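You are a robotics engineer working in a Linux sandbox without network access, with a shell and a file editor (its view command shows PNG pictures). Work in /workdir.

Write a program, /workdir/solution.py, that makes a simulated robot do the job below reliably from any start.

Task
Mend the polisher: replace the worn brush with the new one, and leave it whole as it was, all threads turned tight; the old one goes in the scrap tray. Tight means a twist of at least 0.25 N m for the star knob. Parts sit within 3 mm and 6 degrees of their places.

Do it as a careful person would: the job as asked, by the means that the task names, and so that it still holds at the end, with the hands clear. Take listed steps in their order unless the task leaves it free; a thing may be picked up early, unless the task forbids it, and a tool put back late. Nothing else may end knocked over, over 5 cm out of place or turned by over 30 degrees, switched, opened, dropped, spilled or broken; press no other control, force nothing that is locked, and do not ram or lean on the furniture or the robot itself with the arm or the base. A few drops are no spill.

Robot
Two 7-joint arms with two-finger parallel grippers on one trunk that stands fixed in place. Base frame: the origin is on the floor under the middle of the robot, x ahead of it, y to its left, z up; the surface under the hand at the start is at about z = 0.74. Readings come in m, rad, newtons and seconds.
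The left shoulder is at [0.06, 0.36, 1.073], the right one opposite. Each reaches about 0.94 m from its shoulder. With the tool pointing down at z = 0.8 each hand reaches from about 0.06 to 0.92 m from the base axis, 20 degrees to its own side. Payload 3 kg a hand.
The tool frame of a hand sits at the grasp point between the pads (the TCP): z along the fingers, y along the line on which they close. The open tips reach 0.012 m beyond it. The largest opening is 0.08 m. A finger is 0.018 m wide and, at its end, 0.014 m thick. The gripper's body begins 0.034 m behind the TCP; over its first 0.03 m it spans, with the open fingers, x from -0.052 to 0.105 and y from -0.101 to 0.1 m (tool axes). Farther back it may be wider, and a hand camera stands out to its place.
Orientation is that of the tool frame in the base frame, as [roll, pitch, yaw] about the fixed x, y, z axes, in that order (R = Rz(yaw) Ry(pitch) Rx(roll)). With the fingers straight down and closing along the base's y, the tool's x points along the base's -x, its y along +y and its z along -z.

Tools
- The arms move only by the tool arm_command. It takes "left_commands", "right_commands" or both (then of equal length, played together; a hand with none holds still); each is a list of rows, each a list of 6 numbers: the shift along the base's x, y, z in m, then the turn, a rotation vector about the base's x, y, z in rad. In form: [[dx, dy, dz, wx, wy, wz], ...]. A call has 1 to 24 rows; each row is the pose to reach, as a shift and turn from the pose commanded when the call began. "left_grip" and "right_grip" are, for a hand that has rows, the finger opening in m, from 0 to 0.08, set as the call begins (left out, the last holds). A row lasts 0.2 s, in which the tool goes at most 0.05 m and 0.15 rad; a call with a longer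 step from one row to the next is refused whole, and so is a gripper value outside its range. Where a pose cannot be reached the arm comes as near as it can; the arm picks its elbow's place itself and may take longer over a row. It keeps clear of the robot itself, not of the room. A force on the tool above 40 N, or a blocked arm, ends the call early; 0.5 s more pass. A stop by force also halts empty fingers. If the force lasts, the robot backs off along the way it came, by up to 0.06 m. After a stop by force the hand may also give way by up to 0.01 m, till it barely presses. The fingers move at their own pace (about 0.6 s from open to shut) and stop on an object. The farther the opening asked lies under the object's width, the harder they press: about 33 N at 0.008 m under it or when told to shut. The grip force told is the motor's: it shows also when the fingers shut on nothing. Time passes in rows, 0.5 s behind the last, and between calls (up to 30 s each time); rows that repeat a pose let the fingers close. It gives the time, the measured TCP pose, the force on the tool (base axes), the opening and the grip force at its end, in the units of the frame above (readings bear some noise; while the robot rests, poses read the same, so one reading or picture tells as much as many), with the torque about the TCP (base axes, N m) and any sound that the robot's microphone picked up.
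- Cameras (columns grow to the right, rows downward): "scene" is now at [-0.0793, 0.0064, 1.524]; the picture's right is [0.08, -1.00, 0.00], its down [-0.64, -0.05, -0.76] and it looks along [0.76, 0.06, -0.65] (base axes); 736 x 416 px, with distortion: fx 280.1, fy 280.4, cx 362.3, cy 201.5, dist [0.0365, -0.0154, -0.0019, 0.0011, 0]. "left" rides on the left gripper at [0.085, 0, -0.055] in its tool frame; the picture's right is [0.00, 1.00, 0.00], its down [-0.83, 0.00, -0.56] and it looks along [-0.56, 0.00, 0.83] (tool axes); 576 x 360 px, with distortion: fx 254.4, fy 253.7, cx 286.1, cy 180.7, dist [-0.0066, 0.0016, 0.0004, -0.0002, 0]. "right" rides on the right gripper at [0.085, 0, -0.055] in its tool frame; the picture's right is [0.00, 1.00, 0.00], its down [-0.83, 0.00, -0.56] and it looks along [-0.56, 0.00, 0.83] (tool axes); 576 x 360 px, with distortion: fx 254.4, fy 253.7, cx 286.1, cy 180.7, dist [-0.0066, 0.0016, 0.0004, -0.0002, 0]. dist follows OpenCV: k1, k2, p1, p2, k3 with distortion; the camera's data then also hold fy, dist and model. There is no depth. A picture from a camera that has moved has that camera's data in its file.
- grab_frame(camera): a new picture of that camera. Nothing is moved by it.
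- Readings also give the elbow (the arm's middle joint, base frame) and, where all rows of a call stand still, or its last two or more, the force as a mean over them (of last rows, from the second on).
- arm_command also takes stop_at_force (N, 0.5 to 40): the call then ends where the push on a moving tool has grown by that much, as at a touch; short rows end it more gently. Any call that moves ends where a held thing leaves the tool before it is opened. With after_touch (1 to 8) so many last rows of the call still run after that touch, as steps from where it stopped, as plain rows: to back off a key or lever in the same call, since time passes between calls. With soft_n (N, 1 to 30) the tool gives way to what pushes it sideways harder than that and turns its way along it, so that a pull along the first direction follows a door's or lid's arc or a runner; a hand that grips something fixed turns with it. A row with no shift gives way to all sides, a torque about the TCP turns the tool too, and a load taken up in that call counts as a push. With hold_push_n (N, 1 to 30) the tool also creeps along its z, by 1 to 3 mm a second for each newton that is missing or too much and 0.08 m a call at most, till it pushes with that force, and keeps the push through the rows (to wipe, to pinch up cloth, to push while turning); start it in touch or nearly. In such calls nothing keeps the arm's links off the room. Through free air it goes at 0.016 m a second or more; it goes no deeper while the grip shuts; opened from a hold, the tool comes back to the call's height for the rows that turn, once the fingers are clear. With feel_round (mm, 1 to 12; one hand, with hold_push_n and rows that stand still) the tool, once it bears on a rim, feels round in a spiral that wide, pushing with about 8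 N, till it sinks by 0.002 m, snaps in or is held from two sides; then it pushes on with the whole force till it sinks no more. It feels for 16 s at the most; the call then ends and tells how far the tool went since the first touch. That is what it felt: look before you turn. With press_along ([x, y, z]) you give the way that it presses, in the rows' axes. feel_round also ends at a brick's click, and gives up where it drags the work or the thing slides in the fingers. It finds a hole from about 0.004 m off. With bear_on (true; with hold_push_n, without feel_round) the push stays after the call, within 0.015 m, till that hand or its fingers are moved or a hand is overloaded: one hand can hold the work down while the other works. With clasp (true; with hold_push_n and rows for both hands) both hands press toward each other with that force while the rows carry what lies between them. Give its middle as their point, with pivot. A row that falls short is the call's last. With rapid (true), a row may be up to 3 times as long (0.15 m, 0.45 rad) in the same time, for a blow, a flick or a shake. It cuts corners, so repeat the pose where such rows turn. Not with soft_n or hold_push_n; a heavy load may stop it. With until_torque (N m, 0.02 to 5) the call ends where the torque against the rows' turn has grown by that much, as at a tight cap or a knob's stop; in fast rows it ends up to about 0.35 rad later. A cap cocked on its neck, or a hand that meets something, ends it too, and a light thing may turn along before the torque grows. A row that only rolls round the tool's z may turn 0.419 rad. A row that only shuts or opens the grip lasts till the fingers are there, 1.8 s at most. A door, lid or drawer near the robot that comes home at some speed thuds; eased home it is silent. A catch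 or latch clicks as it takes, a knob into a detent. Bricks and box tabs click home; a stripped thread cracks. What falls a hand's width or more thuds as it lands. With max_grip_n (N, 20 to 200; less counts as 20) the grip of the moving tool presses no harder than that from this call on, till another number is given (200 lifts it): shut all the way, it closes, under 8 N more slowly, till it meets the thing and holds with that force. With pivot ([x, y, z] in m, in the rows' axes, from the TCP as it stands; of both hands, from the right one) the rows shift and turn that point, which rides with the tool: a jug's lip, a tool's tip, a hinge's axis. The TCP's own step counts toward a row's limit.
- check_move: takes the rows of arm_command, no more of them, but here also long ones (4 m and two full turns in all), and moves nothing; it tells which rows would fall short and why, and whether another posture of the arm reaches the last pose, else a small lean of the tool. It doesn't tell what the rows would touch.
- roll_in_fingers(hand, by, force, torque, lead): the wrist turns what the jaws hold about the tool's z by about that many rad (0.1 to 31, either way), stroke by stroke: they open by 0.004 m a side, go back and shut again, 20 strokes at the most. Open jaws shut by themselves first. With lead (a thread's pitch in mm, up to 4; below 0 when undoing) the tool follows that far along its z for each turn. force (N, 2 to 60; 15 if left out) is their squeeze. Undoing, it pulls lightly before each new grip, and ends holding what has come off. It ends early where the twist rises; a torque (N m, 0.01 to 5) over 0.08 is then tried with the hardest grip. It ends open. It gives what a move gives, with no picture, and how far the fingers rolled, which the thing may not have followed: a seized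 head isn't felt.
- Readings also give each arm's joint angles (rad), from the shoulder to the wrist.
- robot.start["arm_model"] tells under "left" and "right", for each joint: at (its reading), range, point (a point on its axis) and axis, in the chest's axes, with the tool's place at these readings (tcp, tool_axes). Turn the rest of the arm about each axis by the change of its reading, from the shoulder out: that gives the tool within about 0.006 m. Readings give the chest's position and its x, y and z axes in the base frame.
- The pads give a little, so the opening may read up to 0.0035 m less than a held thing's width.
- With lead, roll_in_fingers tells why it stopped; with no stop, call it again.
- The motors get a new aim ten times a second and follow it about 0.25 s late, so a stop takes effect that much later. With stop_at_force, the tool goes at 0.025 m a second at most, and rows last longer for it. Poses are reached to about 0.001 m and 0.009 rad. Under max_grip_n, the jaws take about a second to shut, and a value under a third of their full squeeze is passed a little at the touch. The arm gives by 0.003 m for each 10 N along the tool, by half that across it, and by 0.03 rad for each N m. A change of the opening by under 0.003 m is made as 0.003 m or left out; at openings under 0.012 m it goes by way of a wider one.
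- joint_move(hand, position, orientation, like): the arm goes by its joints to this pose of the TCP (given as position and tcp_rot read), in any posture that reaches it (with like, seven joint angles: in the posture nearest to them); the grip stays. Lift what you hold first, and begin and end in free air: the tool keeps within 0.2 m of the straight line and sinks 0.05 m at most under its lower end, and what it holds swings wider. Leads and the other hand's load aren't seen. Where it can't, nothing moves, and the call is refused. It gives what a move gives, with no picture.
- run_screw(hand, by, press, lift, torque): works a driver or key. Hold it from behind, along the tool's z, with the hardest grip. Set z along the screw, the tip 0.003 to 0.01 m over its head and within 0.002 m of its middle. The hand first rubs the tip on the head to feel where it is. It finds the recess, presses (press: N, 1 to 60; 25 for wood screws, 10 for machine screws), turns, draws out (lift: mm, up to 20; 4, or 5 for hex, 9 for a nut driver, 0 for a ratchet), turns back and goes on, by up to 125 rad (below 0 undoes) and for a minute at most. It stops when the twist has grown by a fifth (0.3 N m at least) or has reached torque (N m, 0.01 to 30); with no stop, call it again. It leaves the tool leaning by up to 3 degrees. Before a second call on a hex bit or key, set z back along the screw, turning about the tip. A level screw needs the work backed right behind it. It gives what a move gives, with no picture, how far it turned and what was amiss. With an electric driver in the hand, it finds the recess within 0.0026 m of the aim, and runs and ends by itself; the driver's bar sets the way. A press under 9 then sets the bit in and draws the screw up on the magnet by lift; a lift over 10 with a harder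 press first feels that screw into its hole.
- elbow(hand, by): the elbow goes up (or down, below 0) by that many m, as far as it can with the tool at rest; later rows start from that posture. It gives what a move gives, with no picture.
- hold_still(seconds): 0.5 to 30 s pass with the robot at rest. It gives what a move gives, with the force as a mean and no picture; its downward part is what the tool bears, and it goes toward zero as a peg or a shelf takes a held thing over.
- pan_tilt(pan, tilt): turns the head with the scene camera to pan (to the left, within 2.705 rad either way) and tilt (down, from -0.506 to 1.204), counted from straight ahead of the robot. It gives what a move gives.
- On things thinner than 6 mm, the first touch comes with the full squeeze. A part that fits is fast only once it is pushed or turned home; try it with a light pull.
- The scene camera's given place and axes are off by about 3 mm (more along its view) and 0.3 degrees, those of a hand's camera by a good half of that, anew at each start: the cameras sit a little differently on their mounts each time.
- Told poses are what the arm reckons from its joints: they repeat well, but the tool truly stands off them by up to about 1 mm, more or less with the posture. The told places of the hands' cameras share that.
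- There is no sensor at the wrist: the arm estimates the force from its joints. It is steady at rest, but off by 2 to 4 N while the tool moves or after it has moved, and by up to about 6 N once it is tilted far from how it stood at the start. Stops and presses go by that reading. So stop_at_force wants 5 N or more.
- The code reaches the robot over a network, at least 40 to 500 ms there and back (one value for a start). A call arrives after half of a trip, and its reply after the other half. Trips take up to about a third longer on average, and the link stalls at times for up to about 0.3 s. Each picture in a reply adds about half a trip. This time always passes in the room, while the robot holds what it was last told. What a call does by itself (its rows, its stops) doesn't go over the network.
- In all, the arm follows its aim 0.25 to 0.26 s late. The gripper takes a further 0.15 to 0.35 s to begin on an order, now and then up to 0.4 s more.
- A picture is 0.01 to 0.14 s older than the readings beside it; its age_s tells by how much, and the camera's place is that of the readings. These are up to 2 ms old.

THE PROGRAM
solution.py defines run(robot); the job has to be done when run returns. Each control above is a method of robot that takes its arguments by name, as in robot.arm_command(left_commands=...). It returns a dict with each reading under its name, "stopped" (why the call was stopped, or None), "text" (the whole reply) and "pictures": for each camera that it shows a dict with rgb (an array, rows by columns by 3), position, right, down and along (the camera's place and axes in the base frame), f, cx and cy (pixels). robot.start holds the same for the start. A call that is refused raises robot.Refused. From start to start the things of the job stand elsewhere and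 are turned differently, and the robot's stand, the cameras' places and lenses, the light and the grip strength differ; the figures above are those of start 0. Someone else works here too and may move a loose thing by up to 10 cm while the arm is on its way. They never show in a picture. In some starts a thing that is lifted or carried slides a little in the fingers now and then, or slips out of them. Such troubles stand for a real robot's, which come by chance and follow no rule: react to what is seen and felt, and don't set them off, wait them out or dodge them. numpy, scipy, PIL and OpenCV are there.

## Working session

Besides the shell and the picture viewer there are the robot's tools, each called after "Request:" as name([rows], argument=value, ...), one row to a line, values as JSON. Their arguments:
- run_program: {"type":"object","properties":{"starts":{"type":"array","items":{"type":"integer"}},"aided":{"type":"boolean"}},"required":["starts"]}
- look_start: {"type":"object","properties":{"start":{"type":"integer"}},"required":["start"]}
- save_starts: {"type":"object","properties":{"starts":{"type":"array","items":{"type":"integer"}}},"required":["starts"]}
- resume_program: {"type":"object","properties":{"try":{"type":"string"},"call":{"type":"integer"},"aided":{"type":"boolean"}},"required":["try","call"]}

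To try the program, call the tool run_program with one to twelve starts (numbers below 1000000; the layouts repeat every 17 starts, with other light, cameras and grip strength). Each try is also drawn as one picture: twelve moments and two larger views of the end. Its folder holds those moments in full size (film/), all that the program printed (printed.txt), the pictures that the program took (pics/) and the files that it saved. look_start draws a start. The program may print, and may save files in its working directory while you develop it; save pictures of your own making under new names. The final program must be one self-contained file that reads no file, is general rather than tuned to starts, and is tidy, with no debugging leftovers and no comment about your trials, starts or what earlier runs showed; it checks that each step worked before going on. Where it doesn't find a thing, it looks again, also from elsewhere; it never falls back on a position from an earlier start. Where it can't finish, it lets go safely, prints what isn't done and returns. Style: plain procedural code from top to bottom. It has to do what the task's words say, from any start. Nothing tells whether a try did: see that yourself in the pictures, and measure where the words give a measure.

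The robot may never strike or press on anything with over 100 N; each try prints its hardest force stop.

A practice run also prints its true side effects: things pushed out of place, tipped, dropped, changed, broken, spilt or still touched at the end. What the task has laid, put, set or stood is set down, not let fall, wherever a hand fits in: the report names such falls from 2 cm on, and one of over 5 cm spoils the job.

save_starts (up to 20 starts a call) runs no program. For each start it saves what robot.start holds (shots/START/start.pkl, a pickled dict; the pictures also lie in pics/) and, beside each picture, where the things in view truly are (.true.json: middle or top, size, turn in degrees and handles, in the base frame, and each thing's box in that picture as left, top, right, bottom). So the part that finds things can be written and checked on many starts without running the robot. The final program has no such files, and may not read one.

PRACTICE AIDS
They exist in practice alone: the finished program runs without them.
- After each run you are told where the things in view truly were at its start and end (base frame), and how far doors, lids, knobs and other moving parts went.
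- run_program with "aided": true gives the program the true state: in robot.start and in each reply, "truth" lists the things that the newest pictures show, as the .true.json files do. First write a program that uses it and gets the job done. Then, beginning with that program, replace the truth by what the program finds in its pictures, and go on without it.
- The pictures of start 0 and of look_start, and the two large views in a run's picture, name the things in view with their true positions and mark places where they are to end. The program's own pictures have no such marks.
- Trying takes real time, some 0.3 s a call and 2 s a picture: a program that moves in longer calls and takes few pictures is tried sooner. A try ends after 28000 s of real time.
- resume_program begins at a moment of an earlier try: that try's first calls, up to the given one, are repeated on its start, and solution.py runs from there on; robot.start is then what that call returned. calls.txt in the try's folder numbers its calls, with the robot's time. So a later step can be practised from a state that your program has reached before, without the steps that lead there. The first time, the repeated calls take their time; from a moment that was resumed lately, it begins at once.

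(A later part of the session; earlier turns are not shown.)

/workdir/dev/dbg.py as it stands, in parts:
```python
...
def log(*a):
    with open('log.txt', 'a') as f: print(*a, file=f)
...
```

View /workdir/tmp/a.png

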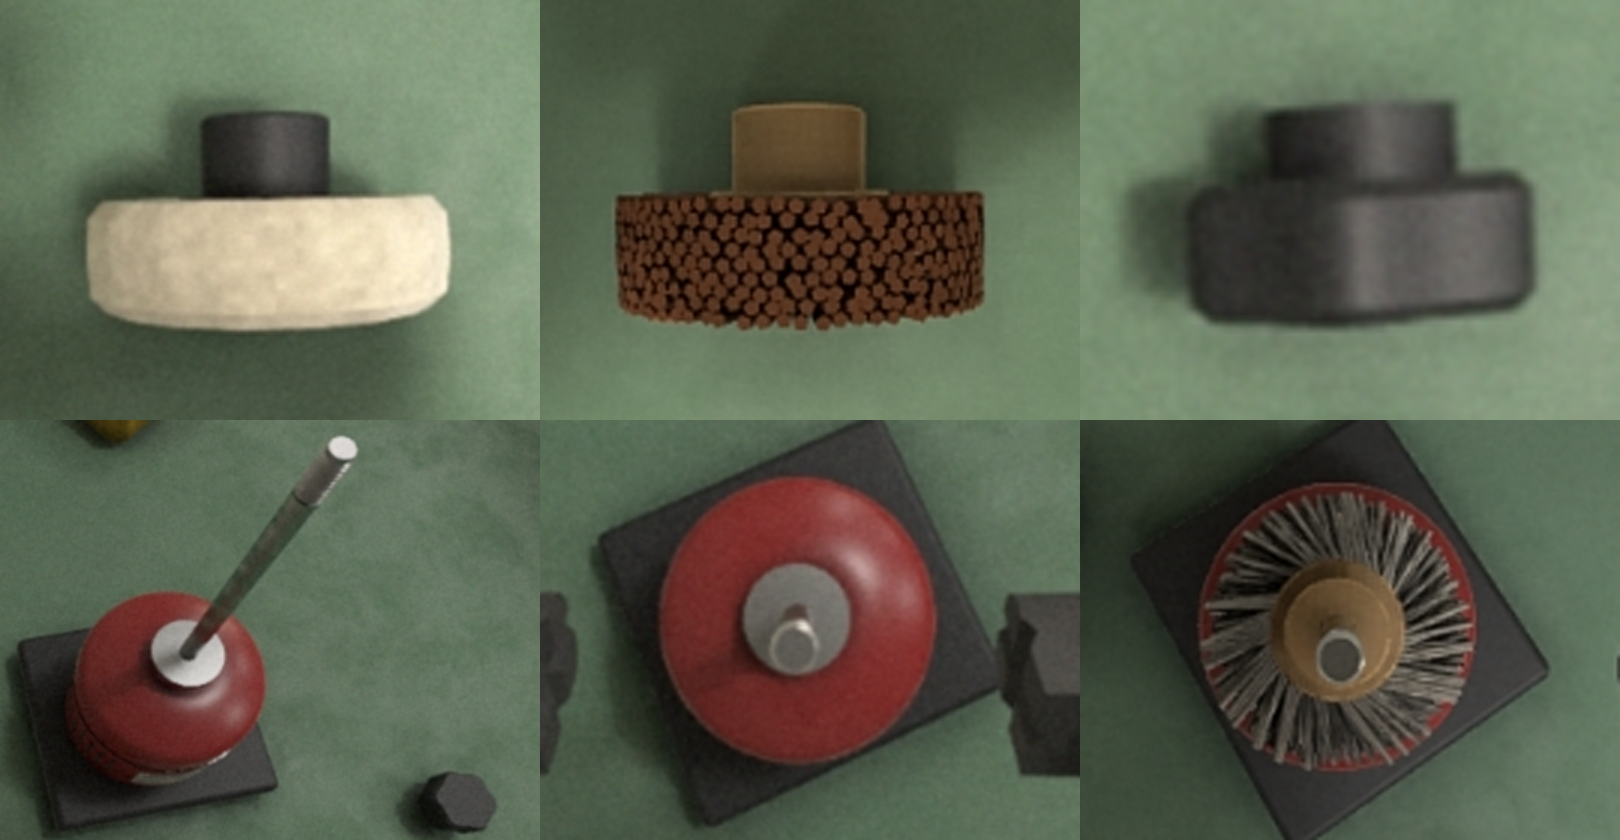

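```bash
cd /workdir; mkdir -p fin; cat > fin/a_const.py <<'E'
"""Mends the shoe polisher: takes the stack off its spindle, scraps the worn brush, rebuilds it with the new one."""
import itertools

import cv2
import numpy as np
from scipy.spatial.transform import Rotation

TABLE = 0.74
TIP = TABLE + 0.223
HIGH = TABLE + 0.24
PITCH = 0.0015
TIGHT = 0.45
UP = np.array([0.0, 0.0, 1.0])
SIDE = {"left": 1.0, "right": -1.0}
KNOB, COLLAR, BUFF, WORN, NEW = "star knob", "brass collar", "wool buff", "worn brush", "new brush"
MOTOR, TRAY = "polisher", "scrap tray"

# A shape is a list of cylinders: radius, bottom and top, counted from the thing's foot.
HUB = [(0.021, 0.025, 0.027), (0.015, 0.027, 0.046)]
SHAPE = {
    KNOB: [(0.0105, 0.0, 0.008), (0.0192, 0.008, 0.023)],
    COLLAR: [(0.0135, 0.0, 0.018)],
    BUFF: [(0.044, 0.003, 0.023), (0.041, 0.0, 0.026)] + HUB,
    WORN: [(0.044, 0.0, 0.026)] + HUB,
    NEW: [(0.044, 0.0, 0.026)] + HUB,
    MOTOR: [(0.02, 0.098, 0.1), (0.005, 0.1, 0.222), (0.0038, 0.222, 0.223)],
}
DOME = [(0.055, 0.015, 0.084), (0.042, 0.084, 0.097)]
BORE = 0.0055

# For each part: its size, where and at what slant it is held, its seat, and the tilts in which it can lie.
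WHEEL = dict(radius=0.044, height=0.046, width=0.03, hold=0.043, slant=48, tilts=(0, 180, 90, 146))
PARTS = {
    KNOB: dict(radius=0.02, height=0.023, width=0.039, hold=0.0185, slant=0, tilts=(0, 180, 90, 40),
               seat=TABLE + 0.21),
    COLLAR: dict(radius=0.014, height=0.018, width=0.027, hold=0.0155, slant=0, tilts=(0, 90), seat=TABLE + 0.192),
    BUFF: dict(WHEEL, seat=TABLE + 0.146),
    WORN: dict(WHEEL, seat=TABLE + 0.1),
    NEW: dict(WHEEL, seat=TABLE + 0.1),
}

# The hand as balls in the tool frame: x, y, z, radius.
HAND_BALLS = np.array(
    [[0, y, -0.054, 0.021] for y in (-0.085, -0.055, -0.028, 0, 0.028, 0.055, 0.085)]
    + [[0, y, -0.085, 0.028] for y in (-0.08, -0.04, 0, 0.04, 0.08)]
    + [[-0.038, 0, -0.062, 0.025], [0.09, 0, -0.065, 0.022], [0, 0, -0.14, 0.06], [0, 0, -0.2, 0.06],
       [0, 0, -0.26, 0.055]])
FINGER_BALLS = np.array([[0, y, z, 0.013] for y in (-0.047, -0.023, 0.023, 0.047) for z in (0, -0.022)])

now = {}      # the latest readings
lying = {}    # what stands on the table: name -> (x, y)
stack = []    # what sits on the spindle, from the bottom up
held = {}     # hand -> name, and the part's foot as seen from the TCP in tool axes
scene = {}    # the turn of the square things, the hand cameras' mounting errors, other obstacles, free places


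class Failed(Exception):
    """A step that did not work."""


def note(reply):
    now.update({key: value for key, value in reply.items() if key != "pictures"})
    return reply


def tool_pose(hand):
    return np.array(now[hand + "_position"]), Rotation.from_euler("xyz", now[hand + "_tcp_rot"]).as_matrix()


def joints(hand):
    return np.array(now[hand + "_joint angles"])


def at(xy, z):
    return np.array([xy[0], xy[1], z])


def ahead(heading):
    return np.array([np.cos(np.radians(heading)), np.sin(np.radians(heading))])


def attitude(heading, slant=0.0, spin=0.0):
    """Fingers leaning by slant toward heading (degrees); without spin the camera is on the heading's side."""
    return Rotation.from_euler("xyz", [180, -slant, heading], degrees=True).as_matrix() @ tilted(spin, 0)


def tilted(heading, tilt):
    """The axes of a thing whose top leans by tilt toward heading (degrees)."""
    return Rotation.from_euler("yz", [tilt, heading], degrees=True).as_matrix()
E
cat > fin/b_vis.py <<'E'


# ---------------------------------------------------------------- pictures

def project(pic, points):
    local = (np.asarray(points) - pic["position"]) @ np.array([pic["right"], pic["down"], pic["along"]]).T
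    k1, k2, p1, p2, k3 = pic.get("dist", np.zeros(5))
    x, y = np.moveaxis(np.clip(local[..., :2] / np.maximum(local[..., 2:], 1e-3), -8, 8), -1, 0)
    r2 = np.minimum(x * x + y * y, 2.5)
    gain = 1 + r2 * (k1 + r2 * (k2 + r2 * k3))
    u = x * gain + 2 * p1 * x * y + p2 * (r2 + 2 * x * x)
    v = y * gain + p1 * (r2 + 2 * y * y) + 2 * p2 * x * y
    return np.stack([pic["f"] * u + pic["cx"], pic.get("fy", pic["f"]) * v + pic["cy"]], -1)


def sample(image, pixels, outside=0.0):
    rows = np.asarray(pixels, np.float32).reshape(-1, pixels.shape[-2], 2)
    values = cv2.remap(np.asarray(image, np.float32), rows, None, cv2.INTER_LINEAR, borderValue=(outside,) * 4)
    return values.reshape(pixels.shape[:-1] + image.shape[2:])


def tints(rgb):
    """Log redness, blueness and brightness of each pixel, counted from those of the green table."""
    logs = np.log(cv2.GaussianBlur(rgb.astype(np.float32), (0, 0), 0.7) + 6)
    values = np.dstack([logs[..., 0] - logs[..., 1], logs[..., 2] - logs[..., 1], logs[..., 1]])
    green = (values[..., 0] < -0.1) & (values[..., 0] + values[..., 1] < -0.35) & (values[..., 2] > 3.6)
    if green.sum() < 500:
        raise Failed("the table is not in view")
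    return np.moveaxis(values - np.median(values[green], axis=0), -1, 0)


def coloured(pic, name):
    """The pixels that have the colour of this thing."""
    red, blue, light = pic["tints"]
    grey = (red > 0.11) & (red < 0.45) & (blue > -0.05)
    if name == MOTOR:
        return (red > 0.7) & (blue > 0.0)
    if name == NEW:
        return (red > 0.33) & (blue < 0.02) & (blue > -0.45)
    if name in (COLLAR, TRAY):
        return blue < -0.32
    return grey & (light > -0.15 if name == BUFF else light < 0.05)


def cylinders(shape, foot, axes=np.eye(3), margin=0.0):
    """A round thing as convex clouds of points."""
    ring = ahead(np.arange(0, 360, 12)).T
    return [foot + np.vstack([np.c_[(radius + margin) * ring, np.full(len(ring), z)]
                              for z in (low - margin, high + margin)]) @ axes.T for radius, low, high in shape]


def stacked():
    """The spindle with what sits on it, as one shape."""
    shape = list(SHAPE[MOTOR])
    for name in stack:
        base = PARTS[name]["seat"] - TABLE
        shape += [(radius, base + low, base + high) for radius, low, high in SHAPE[name]]
    return shape


def body(name, xy, heading=0.0, tilt=0.0, margin=0.0):
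    """A thing on the table, with its middle over xy, as convex clouds of points."""
    if name in PARTS:
        return cylinders(SHAPE[name], resting(name, xy, heading, tilt), tilted(heading, tilt), margin)
    half, top = (0.0725, 0.016) if name == MOTOR else (0.07, 0.03)
    corners = xy + (half + margin) * np.sqrt(2) * ahead(heading + np.arange(45, 360, 90)).T
    clouds = [np.vstack([np.c_[corners, np.full(4, TABLE + z)] for z in (0, top + margin)])]
    return clouds + (cylinders(DOME + stacked(), at(xy, TABLE), margin=margin) if name == MOTOR else [])


def resting(name, xy, heading, tilt):
    """Where the foot of a part is that lies in this way with its middle over xy."""
    axis = tilted(heading, tilt)[:, 2]
    lowest = min(z * axis[2] - radius * np.hypot(*axis[:2]) for radius, *ends in SHAPE[name] for z in ends)
    return at(xy - axis[:2] * PARTS[name]["height"] / 2, TABLE - lowest)


def silhouette(pic, clouds):
    mask = np.zeros(pic["rgb"].shape[:2], np.uint8)
    for cloud in clouds:
        if ((cloud - pic["position"]) @ pic["along"]).max() > 0.02:
            cv2.fillConvexPoly(mask, cv2.convexHull(np.int32(np.round(project(pic, cloud) * 8))), 1, shift=3)
    return mask


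def prepared(pic, camera):
    """The picture with its tints, its camera's true place, and the masks of the fingers and of what they hold."""
    pic = dict(pic, tints=tints(pic["rgb"]))
    red, blue, _ = pic["tints"]
    pic["solid"] = np.clip(np.maximum((red - 0.11) / 0.04, (np.hypot(red, blue) - 0.18) / 0.06), -1, 1)
    fingers, load = [], []
    if camera in SIDE:
        tcp, axes = tool_pose(camera)
        pic["position"] = pic["position"] + axes @ scene.get(camera, np.zeros(3))
        gap = now[camera + "_opening"] / 2
        section = [(-0.002, 0.014), (0.018, 0.014), (-0.002, -0.03), (0.04, -0.03)]
        fingers = [tcp + np.array([[x, side * (gap + y), z] for x in (-0.012, 0.012) for y, z in section]) @ axes.T
                   for side in (-1, 1)]
        if camera in held:
            name, foot = held[camera]
            load = cylinders(SHAPE[name], tcp + axes @ foot, margin=0.005)
    pic["fingers"], pic["load"] = silhouette(pic, fingers), silhouette(pic, load)
    return pic


def look(robot, camera):
    return prepared(note(robot.grab_frame(camera=camera))["pictures"][camera], camera)


def evidence(pic, name):
    """1 where the picture shows something that may be this thing, -1 on bare table, 0 where it cannot tell."""
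    others = [cloud for other, xy in lying.items() if other != name
              for cloud in body(other, xy, scene.get(other, 0), margin=0.004)]
    hidden = pic["fingers"] | pic["load"] | silhouette(pic, others)
    if name in (KNOB, COLLAR, NEW, TRAY):
        red, blue, light = pic["tints"]
        hidden |= (red < 0.45) & (blue > -0.05) & (light > 0.1)
    return np.where((hidden > 0) & (pic["solid"] > 0), 0, pic["solid"]).astype(np.float32)


def spots(pic, name):
    """The likeliest places on the table for a thing of this colour and size, the best first."""
    radius, height = (PARTS[name]["radius"], PARTS[name]["height"]) if name in PARTS else (0.07, 0.02)
    if name == MOTOR:
        radius, height = 0.05, 0.12
    cells = np.moveaxis(np.mgrid[0.15:1.25:0.004, -0.95:0.95:0.004], 0, -1)
    pixels = project(pic, np.dstack([cells, np.full(cells.shape[:2], TABLE + height / 2)]))
    solid = evidence(pic, name)
    away = np.hypot(*np.mgrid[-40:41, -40:41]) * 0.004
    disc, ring = away < 0.85 * radius, abs(away - 1.45 * radius - 0.008) < 0.15 * radius + 0.003
    inside = cv2.filter2D(sample(coloured(pic, name) & (solid > 0), pixels), -1, disc / disc.sum())
    around = cv2.filter2D(sample(np.where(solid == 0, 0.5, solid < 0), pixels), -1, ring / ring.sum())
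    score = inside * (np.sqrt(np.abs(around)) if name == MOTOR else np.clip(around / 0.5 - 0.6, 0, 1))
    found = []
    while len(found) < 3 and score.max() > 0.15:
        found.append(cells.reshape(-1, 2)[cv2.GaussianBlur(score, (0, 0), 1.5).argmax()])
        score[np.linalg.norm(cells - found[-1], axis=2) < 2 * radius] = 0
    return found


def fit_outline(pics, name, xy, tilts=(0,)):
    """The place, heading and tilt at which the thing's outline suits the pictures best, and how well (up to 1)."""
    maps = [evidence(pic, name) for pic in pics]
    size = PARTS[name]["radius"] if name in PARTS else 0.07

    def covered(pose, tilt, margin=0.0):
        clouds = body(name, pose[:2], pose[2], tilt, margin)
        return [silhouette(pic, clouds) for pic in pics]

    def score(pose, tilt):
        return sum(cv2.sumElems(cv2.copyTo(solid, mask))[0] for solid, mask in zip(maps, covered(pose, tilt)))

    def climb(pose, tilt, scales):
        best = score(pose, tilt)
        turning = name not in PARTS or 0 < tilt < 180
        for scale in scales:
            steps = scale * np.diag([size, size, 80])[:2 + turning]
            for step in itertools.chain(*[steps, -steps] * 2):
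                while (trial := score(pose + step, tilt)) > best:
                    best, pose = trial, pose + step
        return best, tilt, pose

    fits = []
    for tilt in tilts:
        headings = range(0, 360, 45) if 0 < tilt < 180 else (0,) if name in PARTS else (0, 30, 60)
        rough = max((climb(np.r_[xy, heading], tilt, (0.3, 0.12)) for heading in headings), key=lambda fit: fit[0])
        fits.append(climb(rough[2], tilt, (0.06, 0.03, 0.015)))
        xy = fits[0][2][:2]
    _, tilt, pose = max(fits, key=lambda fit: fit[0])
    inner = outer = area = 0
    for solid, mask, wide in zip(maps, covered(pose, tilt), covered(pose, tilt, 0.3 * size)):
        inner += (solid[mask > 0] > 0).sum()
        outer += (solid[wide > mask] > 0).sum()
        area += (solid[mask > 0] != 0).sum()
    return pose[:2], pose[2], tilt, (inner - (name in PARTS) * outer) / max(area, 20)


def rims(shape, eye, bore):
    """The points on an upright shape's edges that can be seen from eye, and the edges' directions there."""
    circles = [(radius, z) for radius, *ends in shape for z in ends] + [(BORE, shape[-1][2])] * bore
    points = np.vstack([np.c_[radius * ahead(np.arange(0, 360, 5)).T, np.full(72, z)] for radius, z in circles])
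    for radius, low, high in shape:
        rays = eye - points
        enter, leave = np.clip((np.array([[low + 1e-4], [high - 1e-4]]) - points[:, 2]) / rays[:, 2], 0, 1)
        share = np.clip(-(points * rays)[:, :2].sum(1) / (rays[:, :2] ** 2).sum(1), enter, leave)
        nearest = np.linalg.norm((points + share[:, None] * rays)[:, :2], axis=1)
        points = points[(leave <= enter) | (nearest > radius - 1e-4)]
    return points, np.cross(UP, points)


def fit_rims(pic, shape, foot, spans, blind, bore=False):
    """Where the foot of an upright shape is, by the picture's edges; spans are the shifts to be searched."""
    points, along = rims(shape, pic["position"] - foot, bore)
    pixels = project(pic, foot + points)
    seen = sample(cv2.dilate(blind, np.ones((7, 7))), pixels, 1) < 0.5
    if seen.sum() < 30:
        raise Failed("too little of it can be seen")
    tangents = (project(pic, foot + points + 0.01 * along) - pixels)[seen]
    angle = 2 * np.arctan2(tangents[:, 0], -tangents[:, 1])
    for scale, blur, count in ((1, 1.5, 13), (0.25, 0.9, 7), (0.08, 0.9, 7)):
        image = cv2.GaussianBlur(pic["rgb"].astype(np.float32), (0, 0), blur)
        gx, gy = np.gradient(image, axis=1), np.gradient(image, axis=0)
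        field = np.dstack([(gx * gx - gy * gy).sum(2), 2 * (gx * gy).sum(2)])
        shifts = np.array(list(itertools.product(np.linspace(-scale, scale, count), repeat=len(spans)))) @ spans
        values = sample(field, project(pic, foot + shifts[:, None] + points[seen]))
        across = values[..., 0] * np.cos(angle) + values[..., 1] * np.sin(angle)
        foot = foot + shifts[(np.maximum(across, 0) ** 0.25).sum(1).argmax()]
    return foot


def on_spindle(pic, name):
    """Whether the picture shows this part on its seat."""
    radius = 0.034 if PARTS[name]["slant"] else 0.7 * PARTS[name]["radius"]
    top = PARTS[name]["seat"] + SHAPE[name][0 if PARTS[name]["slant"] else -1][2]
    pixels = project(pic, np.c_[lying[MOTOR] + radius * ahead(np.arange(0, 360, 6)).T, np.full(60, top)])
    return sample(coloured(pic, name), pixels)[sample(pic["fingers"], pixels, 1) < 0.5].mean() > 0.45
E
cat > tmp/lab.py <<'E'
import pickle,glob,sys,time
exec(open('/workdir/fin/a_const.py').read()+open('/workdir/fin/b_vis.py').read())
np.set_printoptions(precision=4,suppress=True,linewidth=170)
def load(f,cal=None):
    d=pickle.load(open(f,'rb')); now.clear(); now.update(d['now']); cam=f.split('/')[-1].split('_')[1]
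    T={t['name']:t for t in now.get('truth',[])}
    lying.clear(); stack.clear(); held.clear()
    if 'upright shoe polisher' in T:
        t=T['upright shoe polisher']; lying[MOTOR]=np.array(t['centre'][:2]); scene[MOTOR]=t['yaw']
    if 'shine scrap' in T: t=T['shine scrap']; lying[TRAY]=np.array(t['top'][:2]); scene[TRAY]=t['yaw']
    for n in (WORN,NEW,BUFF,COLLAR,KNOB):
        if n in T:
            c=np.array(T[n]['centre']); foot=c-UP*PARTS[n]['height']/2
            if cam in SIDE and now[cam+'_grasp_force']>10 and now[cam+'_opening']>0.02 and np.linalg.norm(c-tool_pose(cam)[0])<0.03:
                held[cam]=(n,tool_pose(cam)[1].T@(foot-tool_pose(cam)[0]))
            elif c[2]<0.8: lying[n]=c[:2]
            elif abs(foot[2]-PARTS[n]['seat'])<0.004: stack.append(n)
    return prepared(d['pic'],cam),cam,T
def draw(img,pic,clouds,col):
    m=silhouette(pic,clouds); cs=cv2.findContours(m,cv2.RETR_LIST,cv2.CHAIN_APPROX_NONE)[0]; cv2.drawContours(img,cs,-1,col,1)
E
cat > tmp/t1.py <<'E'
exec(open('/workdir/tmp/lab.py').read())
ims=[]
for f in ['009_start108/002','009_start108/021','009_start108/024','009_start114/034','009_start114/014','009_start104/019']:
    pic,cam,T=load(glob.glob('/workdir/runs/'+f+'*.pkl')[0]); img=pic['rgb'][:,:,::-1].copy()
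    for n,xy in lying.items(): draw(img,pic,body(n,xy,scene.get(n,0)),(255,255,0))
    for k in ('fingers','load'): cv2.drawContours(img,cv2.findContours(pic[k],cv2.RETR_LIST,cv2.CHAIN_APPROX_NONE)[0],-1,(0,0,255),1)
    ims.append(cv2.resize(img,(576,360))); ims.append(cv2.resize(cv2.cvtColor(np.uint8(127+127*pic['solid']),cv2.COLOR_GRAY2BGR),(576,360)))
cv2.imwrite('/workdir/tmp/a.png',np.vstack([np.hstack(ims[0:6:2]),np.hstack(ims[1:6:2]),np.hstack(ims[6::2]),np.hstack(ims[7::2])]))
E
python tmp/t1.py
```

```text
(no output)
```

View /workdir/tmp/a.png

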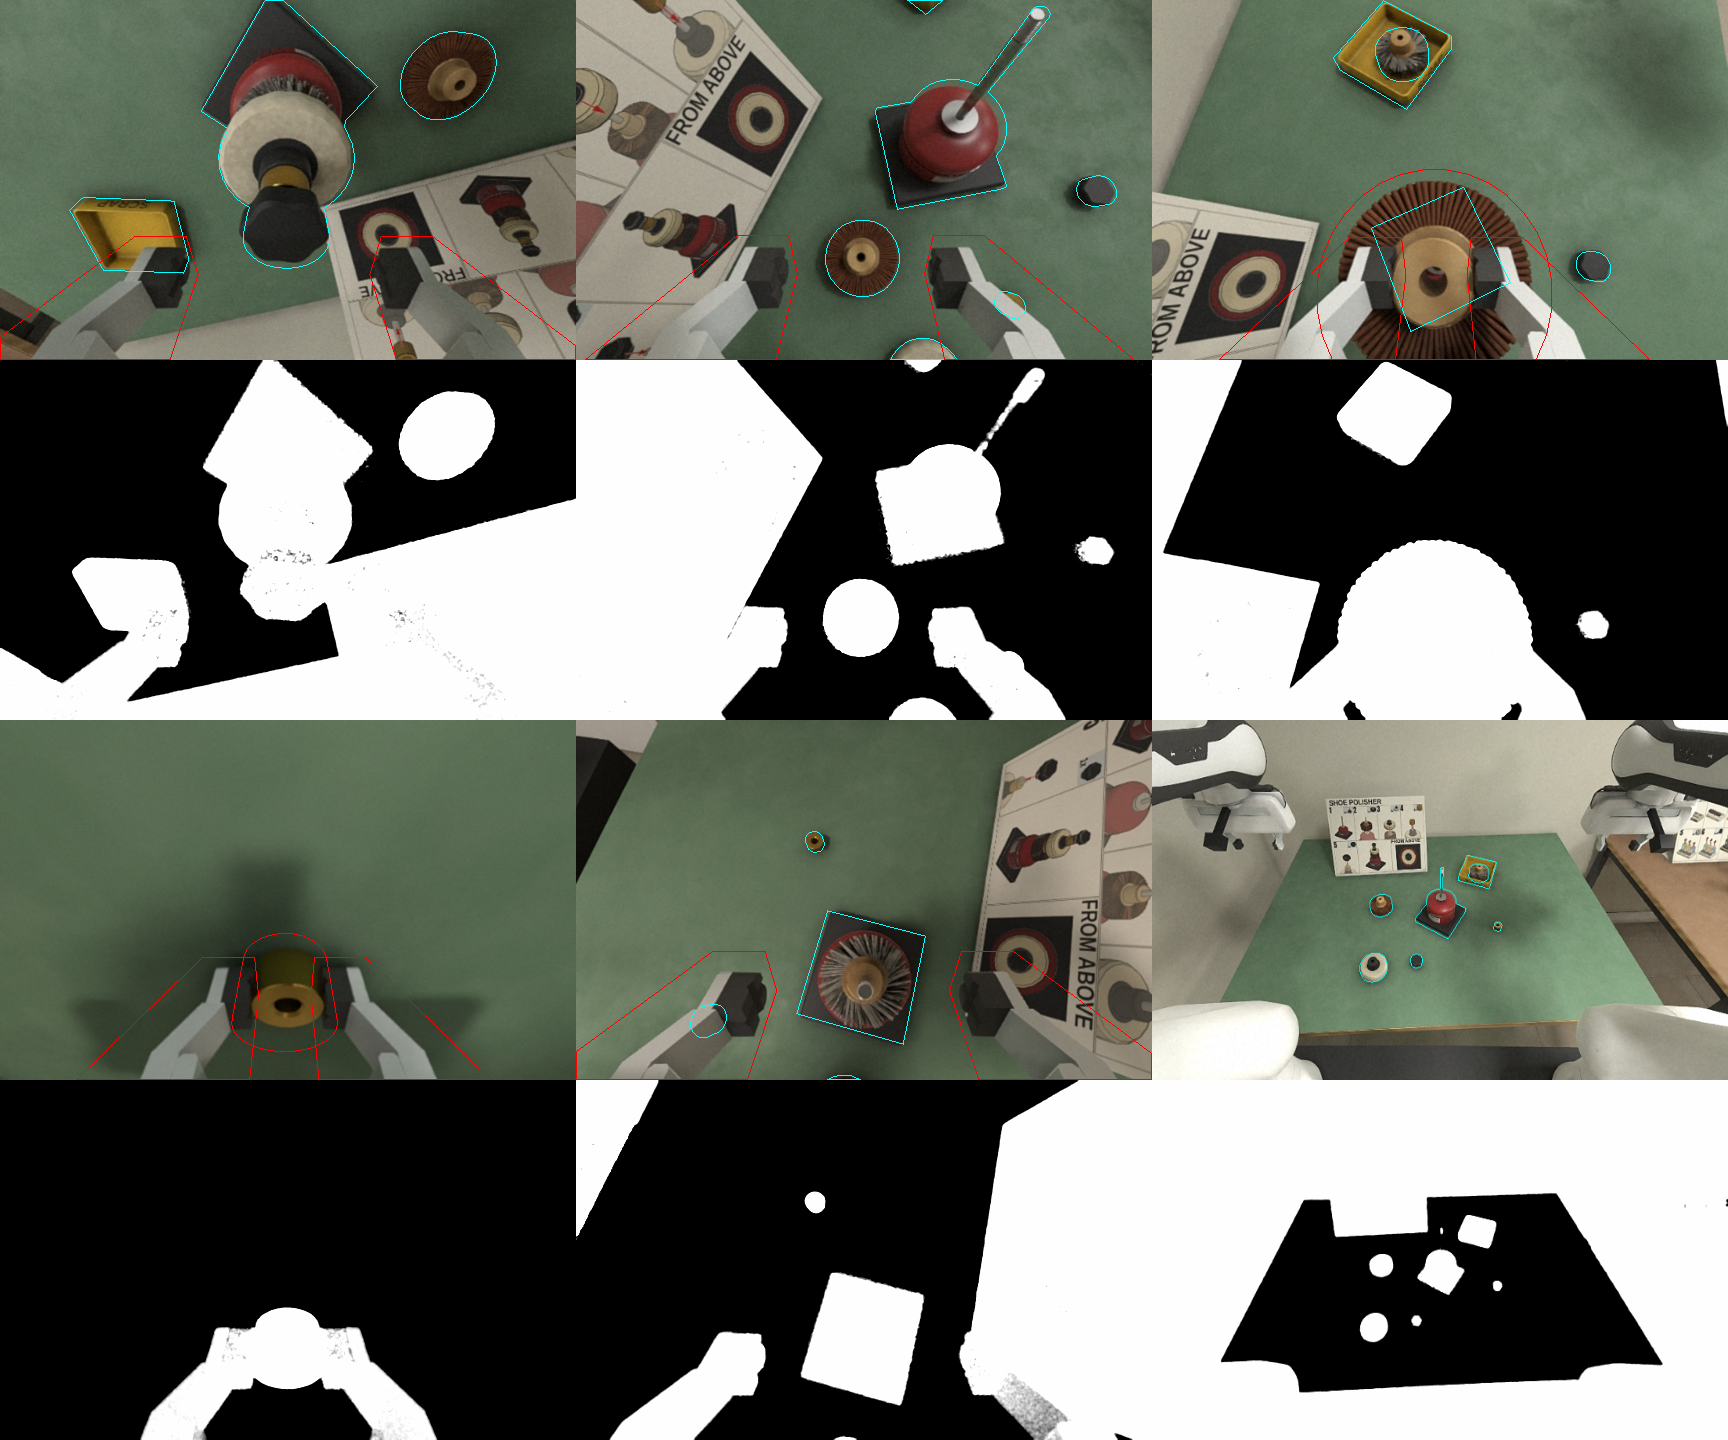

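```bash
cd /workdir; cat > tmp/t2.py <<'E'
exec(open('/workdir/tmp/lab.py').read())
for run in ['009_start108','009_start114','009_start104','009_start109']:
    print(run)
    for f in sorted(glob.glob(f'/workdir/runs/{run}/*.pkl')):
        tag=f.split('/')[-1][:-4]
        if not any(k in tag for k in ('knob1','knob2','above','bare','_on_','done','brought_llar','brought_knob')): continue
        pic,cam,T=load(f); c=at(lying[MOTOR],TABLE); t=time.time()
        p=fit_rims(pic,stacked(),c,np.diag([0.008,0.008,0.006]),pic['fingers']|pic['load'])
        e=tool_pose(cam)[1].T@(c-p)
        print(f'  {tag:26s} world err {np.round((p-c)*1000,1)} cam corr {np.round(e*1000,1)} {time.time()-t:.2f}s',len(stack))
E
python tmp/t2.py
```

```text
009_start108
  002_left_knob1             world err [ 0.5 -0.7 -3.3] cam corr [ 0.6  0.5 -3.3] 0.20s 4
  003_left_knob2             world err [-1.6  1.8 -3.5] cam corr [ 2.   1.2 -3.5] 0.12s 4
  006_left_above_llar        world err [ 0.5 -1.1 -2.8] cam corr [ 0.8  0.9 -2.8] 0.18s 3
  010_left_above_buff        world err [ 0.5 -1.8 -0.8] cam corr [-0.6  0.1 -1.9] 0.12s 2
  014_right_above_rush       world err [-0.5  1.1  4.3] cam corr [-3.   1.1  3.2] 0.10s 1
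  020_left_bare              world err [ 0.7 -2.  -3.8] cam corr [ 1.4  0.2 -4.1] 0.09s 0
  025_left_on_rush           world err [ 0.7 -2.5  7.2] cam corr [-7.   0.2  2.9] 0.17s 1
  030_left_on_buff           world err [ 0.9 -2.  -0. ] cam corr [-1.4  0.4 -1.6] 0.13s 2
  034_left_brought_llar      world err [ 0.9  0.9 -3.8] cam corr [ 1.3 -0.1 -3.8] 0.10s 2
  035_left_on_llar           world err [ 1.3  0.7 -3.5] cam corr [ 1.4  0.4 -3.5] 0.16s 3
  039_left_brought_knob      world err [ 0.9  0.7 -3. ] cam corr [ 1.1  0.1 -3. ] 0.10s 3
  040_left_done              world err [-0.9 -1.1 -3.5] cam corr [ 0.7  1.2 -3.5] 0.11s 4
009_start114
  002_left_knob1             world err [ 1.3  0.5 -4.2] cam corr [ 1.1 -0.8 -4.2] 0.12s 4
  003_left_knob2             world err [-0.5 -1.3 -3.2] cam corr [ 0.  -1.4 -3.2] 0.12s 4
  006_left_above_llar        world err [ 1.1  0.9 -2.3] cam corr [ 0.8 -1.2 -2.3] 0.16s 3
  010_left_above_buff        world err [2.5 0.5 2.2] cam corr [-3.2 -0.7 -0.3] 0.18s 2
  014_right_above_rush       world err [ 0.9 -1.5  3. ] cam corr [-1.1 -0.6  3.2] 0.11s 1
  020_right_bare             world err [ 1.3 -2.7 -6.2] cam corr [ 6.5 -0.9 -2. ] 0.08s 0
  025_right_on_rush          world err [ 1.1 -1.1  1. ] cam corr [ 0.1 -0.9  1.6] 0.11s 1
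  030_left_on_buff           world err [-0.9 -2.2  0.3] cam corr [-1.8 -0.2 -1.5] 0.13s 2
  035_left_brought_llar      world err [ 0.2  1.3 -2.7] cam corr [ 1.1 -0.8 -2.7] 0.10s 2
  036_left_on_llar           world err [ 0.   1.5 -2.8] cam corr [ 1.  -1.1 -2.8] 0.18s 3
  040_left_brought_knob      world err [ 0.2  1.3 -3.2] cam corr [ 1.1 -0.8 -3.2] 0.11s 3
  041_left_done              world err [ 1.8 -0.5 -3.7] cam corr [ 1.3 -1.2 -3.7] 0.11s 4
009_start104
  002_right_knob1            world err [ 2.   1.5 -3.2] cam corr [ 2.5 -0.2 -3.2] 0.12s 4
  003_right_knob2            world err [ 0.7 -2.5 -5. ] cam corr [ 2.4  0.8 -5. ] 0.14s 4
  006_right_above_llar       world err [ 2.   1.3 -3. ] cam corr [ 2.4 -0.  -3. ] 0.21s 3
  010_right_above_buff       world err [-1.8  1.8 -0. ] cam corr [-1.6  0.5 -1.8] 0.12s 2
  014_right_above_rush       world err [-2.5  1.3 -0.7] cam corr [-1.1  1.3 -2.3] 0.11s 1
  020_left_bare              world err [ 1.5  0.  -4. ] cam corr [ 3.3  1.4 -2.3] 0.09s 0
  025_left_on_rush           world err [-0.7 -2.7  6.5] cam corr [-6.7  0.3  2.3] 0.11s 1
  030_right_on_buff          world err [-2.5  1.5 -0.2] cam corr [-1.3  1.9 -1.8] 0.16s 2
  034_right_brought_llar     world err [ 1.1 -1.5 -3.7] cam corr [ 1.7  0.9 -3.7] 0.10s 2
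  035_right_on_llar          world err [ 1.3 -1.3 -3.8] cam corr [ 1.8  0.5 -3.8] 0.18s 3
009_start109
  002_left_knob1             world err [-2.   2.9  1.7] cam corr [-3.5  0.1  1.7] 0.13s 4
  003_left_knob2             world err [2.7 0.4 2. ] cam corr [-2.2  1.6  2. ] 0.11s 4
  006_left_above_llar        world err [-0.9  3.8  2.8] cam corr [-3.8  0.7  2.8] 0.15s 3
  010_left_above_buff        world err [0.2 1.8 5.5] cam corr [-4.6  1.6  3.1] 0.12s 2
  014_right_above_rush       world err [-0.5 -1.3  3.8] cam corr [-1.9  0.4  3.6] 0.11s 1
```

```bash
cd /workdir; cat > tmp/t3.py <<'E'
exec(open('/workdir/tmp/lab.py').read())
from scipy.optimize import least_squares
from scipy.sparse import lil_matrix
C={'washer':(MOTOR,.02,.1),'tip':(MOTOR,.0038,.223),'ktop':(KNOB,.0185,.023),'kbot':(KNOB,.0192,.008),'ctop':(COLLAR,.0135,.018),'cbot':(COLLAR,.0135,0),'cbore':(COLLAR,.0055,.018),
 'btop':(BUFF,.044,.023),'bbot':(BUFF,.044,.003),'bfl':(BUFF,.021,.027),'bhub':(BUFF,.015,.046),'bbore':(BUFF,.0055,.046),
 'ntop':(NEW,.044,.026),'nbot':(NEW,.044,0),'nfl':(NEW,.021,.027),'nhub':(NEW,.015,.046),'nbore':(NEW,.0055,.046),'wfl':(WORN,.021,.027),'whub':(WORN,.015,.046)}
names=list(C); dims=np.array([C[k][1:] for k in names],float)
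items=[]; cams={}
for run in ['009_start108','009_start114','009_start104','009_start109','009_start105','009_start117']:
    for f in sorted(glob.glob(f'/workdir/runs/{run}/*.pkl')):
        tag=f.split('/')[-1][:-4]
        if 'scene' in tag: continue
        pic,cam,T=load(f); tcp,R=tool_pose(cam); obs=[]
        if MOTOR in lying: obs+=[(n,at(lying[MOTOR],TABLE if n==MOTOR else PARTS[n]['seat']),stacked(),at(lying[MOTOR],TABLE),pic['fingers']|pic['load']) for n in [MOTOR]+stack]
        obs+=[(n,at(xy,TABLE),SHAPE[n],at(xy,TABLE),pic['fingers']|pic['load']) for n,xy in lying.items() if n in PARTS and n!=WORN]
        if cam in held: n,ft=held[cam]; obs+=[(n,tcp+R@ft,SHAPE[n],tcp+R@ft,pic['fingers'])]
        key=(run,cam)
        if key not in cams and stack:
            p=fit_rims(pic,stacked(),at(lying[MOTOR],TABLE),np.diag([0.008,0.008,0.006]),pic['fingers']); cams[key]=np.r_[R.T@(at(lying[MOTOR],TABLE)-p),0,0,0]
        cams.setdefault(key,np.zeros(6))
        for n,foot,shape,base,blind in obs:
            if np.linalg.norm(foot-pic['position'])>0.33: continue
            for k,nm in enumerate(names):
                if C[nm][0]!=n or ('bore' in nm and n in stack): continue
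                ring=ahead(np.arange(0,360,10)).T; P=foot+np.c_[dims[k,0]*ring,np.full(36,dims[k,1])]-base; eye=pic['position']-base; ok=np.ones(36,bool)
                for radius,low,high in shape:
                    rays=eye-P; enter,leave=np.clip((np.array([[low+1e-4],[high-1e-4]])-P[:,2])/rays[:,2],0,1)
                    share=np.clip(-(P*rays)[:,:2].sum(1)/(rays[:,:2]**2).sum(1),enter,leave); ok&=(leave<=enter)|(np.linalg.norm((P+share[:,None]*rays)[:,:2],axis=1)>radius-1e-4)
                ok&=sample(blind,project(pic,P+base),1)<0.5
                if ok.sum()>3: items.append(dict(pic={k2:v for k2,v in pic.items() if k2 not in('tints','solid','fingers','load')},R=R,key=key,k=k,foot=foot,ring=ring[ok],tag=tag))
keys=list(cams); x0=np.r_[dims.ravel(),np.concatenate([cams[k] for k in keys])]
def pix(x,it,dr=0):
    r,z=x[2*it['k']:2*it['k']+2]; c=x[2*len(names)+6*keys.index(it['key']):][:6]; p=dict(it['pic']); p['position']=p['position']+it['R']@c[:3]
    M=Rotation.from_rotvec(it['R']@c[3:]).as_matrix()
    for a in ('right','down','along'): p[a]=M@p[a]
    return project(p,it['foot']+np.c_[(r+dr)*it['ring'],np.full(len(it['ring']),z)])
x=x0.copy()
for win in (4,3,2,2):
    for it in items:
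        P=pix(x,it); k=it['k']; it2=dict(it,ring=it['ring']+0.01*it['ring'][:,::-1]*[-1,1]); t=pix(x,it2)-P; t/=np.linalg.norm(t,axis=1,keepdims=True); n=t[:,::-1]*[1,-1]
        s=np.arange(-win,win+.01,.25); im=it['pic'].setdefault('f32',it['pic']['rgb'].astype(np.float32))
        D=np.linalg.norm(sample(im,P[:,None]+(s[None,:,None]+.8)*n[:,None])-sample(im,P[:,None]+(s[None,:,None]-.8)*n[:,None]),axis=2); D=cv2.GaussianBlur(D,(7,1),0)
        j=D.argmax(1); it['w']=np.clip(D.max(1)/40,0,1)*(j>0)*(j<len(s)-1)*(D.max(1)>12); it['tg']=P+s[j,None]*n; it['n']=n; it['D']=D.max(1)
    def res(x): return np.concatenate([it['w']*((pix(x,it)-it['tg'])*it['n']).sum(1) for it in items]+[(x-x0)[:2*len(names)]/np.tile([0.002,0.0004],len(names))*3])
    r0=res(x); J=np.array([(res(x+1e-5*e)-r0)/1e-5 for e in np.eye(len(x))]).T
    d=least_squares(lambda d:r0+J@d,np.zeros(len(x)),jac=lambda d:J,loss='soft_l1',f_scale=0.4,x_scale=1e-3).x; x=x+d
for k,nm in enumerate(names):
    r=np.concatenate([((pix(x,it)-it['tg'])*it['n']).sum(1)[it['w']>0] for it in items if it['k']==k]); D=np.concatenate([it['D'] for it in items if it['k']==k])
    print(nm,dims[k]*1000,np.round(x[2*k:2*k+2]*1000,2),'n',len(D),'mad px',np.median(abs(r)).round(2),'D',np.median(D).round())
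for i,k in enumerate(keys): c=x[2*len(names)+6*i:][:6]; print(k,np.round(c[:3]*1000,1),np.round(np.degrees(c[3:]),2))
pickle.dump({k:x[2*len(names)+6*i:][:6] for i,k in enumerate(keys)},open('/workdir/tmp/cams.pkl','wb'))
E
time python tmp/t3.py
```

```text
Traceback (most recent call last):
  File "/workdir/tmp/t3.py", line 48, in <module>
    r=np.concatenate([((pix(x,it)-it['tg'])*it['n']).sum(1)[it['w']>0] for it in items if it['k']==k]); D=np.concatenate([it['D'] for it in items if it['k']==k])
ValueError: need at least one array to concatenate

real	0m27.335s
user	0m27.755s
sys	0m1.919s
```

```bash
cd /workdir; sed -i "s/^for k,nm in enumerate(names):\$/for k,nm in [(k,nm) for k,nm in enumerate(names) if any(it['k']==k for it in items)]:/" tmp/t3.py; python tmp/t3.py
```

```text
tip [  3.8 223. ] [  4.07 223.25] n 361 mad px 0.32 D 45.0
ktop [18.5 23. ] [18.49 23.09] n 1221 mad px 0.74 D 27.0
kbot [19.2  8. ] [19.08  8.89] n 623 mad px 0.7 D 32.0
ctop [13.5 18. ] [13.73 18.22] n 1215 mad px 0.49 D 43.0
cbot [13.5  0. ] [14.1  0.9] n 983 mad px 0.44 D 47.0
cbore [ 5.5 18. ] [ 5.09 17.26] n 1116 mad px 0.5 D 64.0
btop [44. 23.] [43.79 22.07] n 1857 mad px 0.5 D 68.0
bbot [44.  3.] [43.71  4.38] n 606 mad px 0.5 D 90.0
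bfl [21. 27.] [21.25 26.44] n 1764 mad px 0.48 D 98.0
bhub [15. 46.] [15.06 48.79] n 1600 mad px 0.6 D 33.0
bbore [ 5.5 46. ] [ 5.13 46.08] n 756 mad px 0.68 D 33.0
ntop [44. 26.] [43.74 25.3 ] n 618 mad px 0.52 D 25.0
nbot [44.  0.] [42.98 -0.  ] n 275 mad px 0.46 D 20.0
nfl [21. 27.] [22.12 25.85] n 482 mad px 0.28 D 56.0
nhub [15. 46.] [15.93 45.31] n 503 mad px 0.37 D 52.0
nbore [ 5.5 46. ] [ 5.19 46.37] n 491 mad px 0.44 D 92.0
wfl [21. 27.] [21.92 26.98] n 314 mad px 0.51 D 26.0
whub [15. 46.] [15.91 46.61] n 353 mad px 0.45 D 33.0
('009_start108', 'left') [ 0.5  0.9 -3.1] [0.14 0.   0.03]
('009_start108', 'right') [ 3.3  1.  -0.7] [-0.14 -0.1  -0.04]
('009_start114', 'left') [ 1.4 -1.6 -2.6] [-0.16 -0.32 -0.07]
('009_start114', 'right') [1.2 0.5 1.6] [0.19 0.05 0.34]
('009_start104', 'right') [ 2.3 -0.3 -4.1] [-0.18 -0.14 -0.37]
('009_start104', 'left') [-1.   9.7 -4.3] [-28.01  -0.39  25.47]
('009_start109', 'left') [-3.5 -0.2  2.8] [-0.07 -0.08 -0.48]
('009_start109', 'right') [2.3 0.  1. ] [ 0.01 -0.19 -0.02]
('009_start105', 'left') [ -2.1 -12.6  -2.9] [-0.   -0.33 -7.74]
('009_start117', 'right') [  0.5 -12.9   0.8] [-0.02  0.02 -9.41]
```

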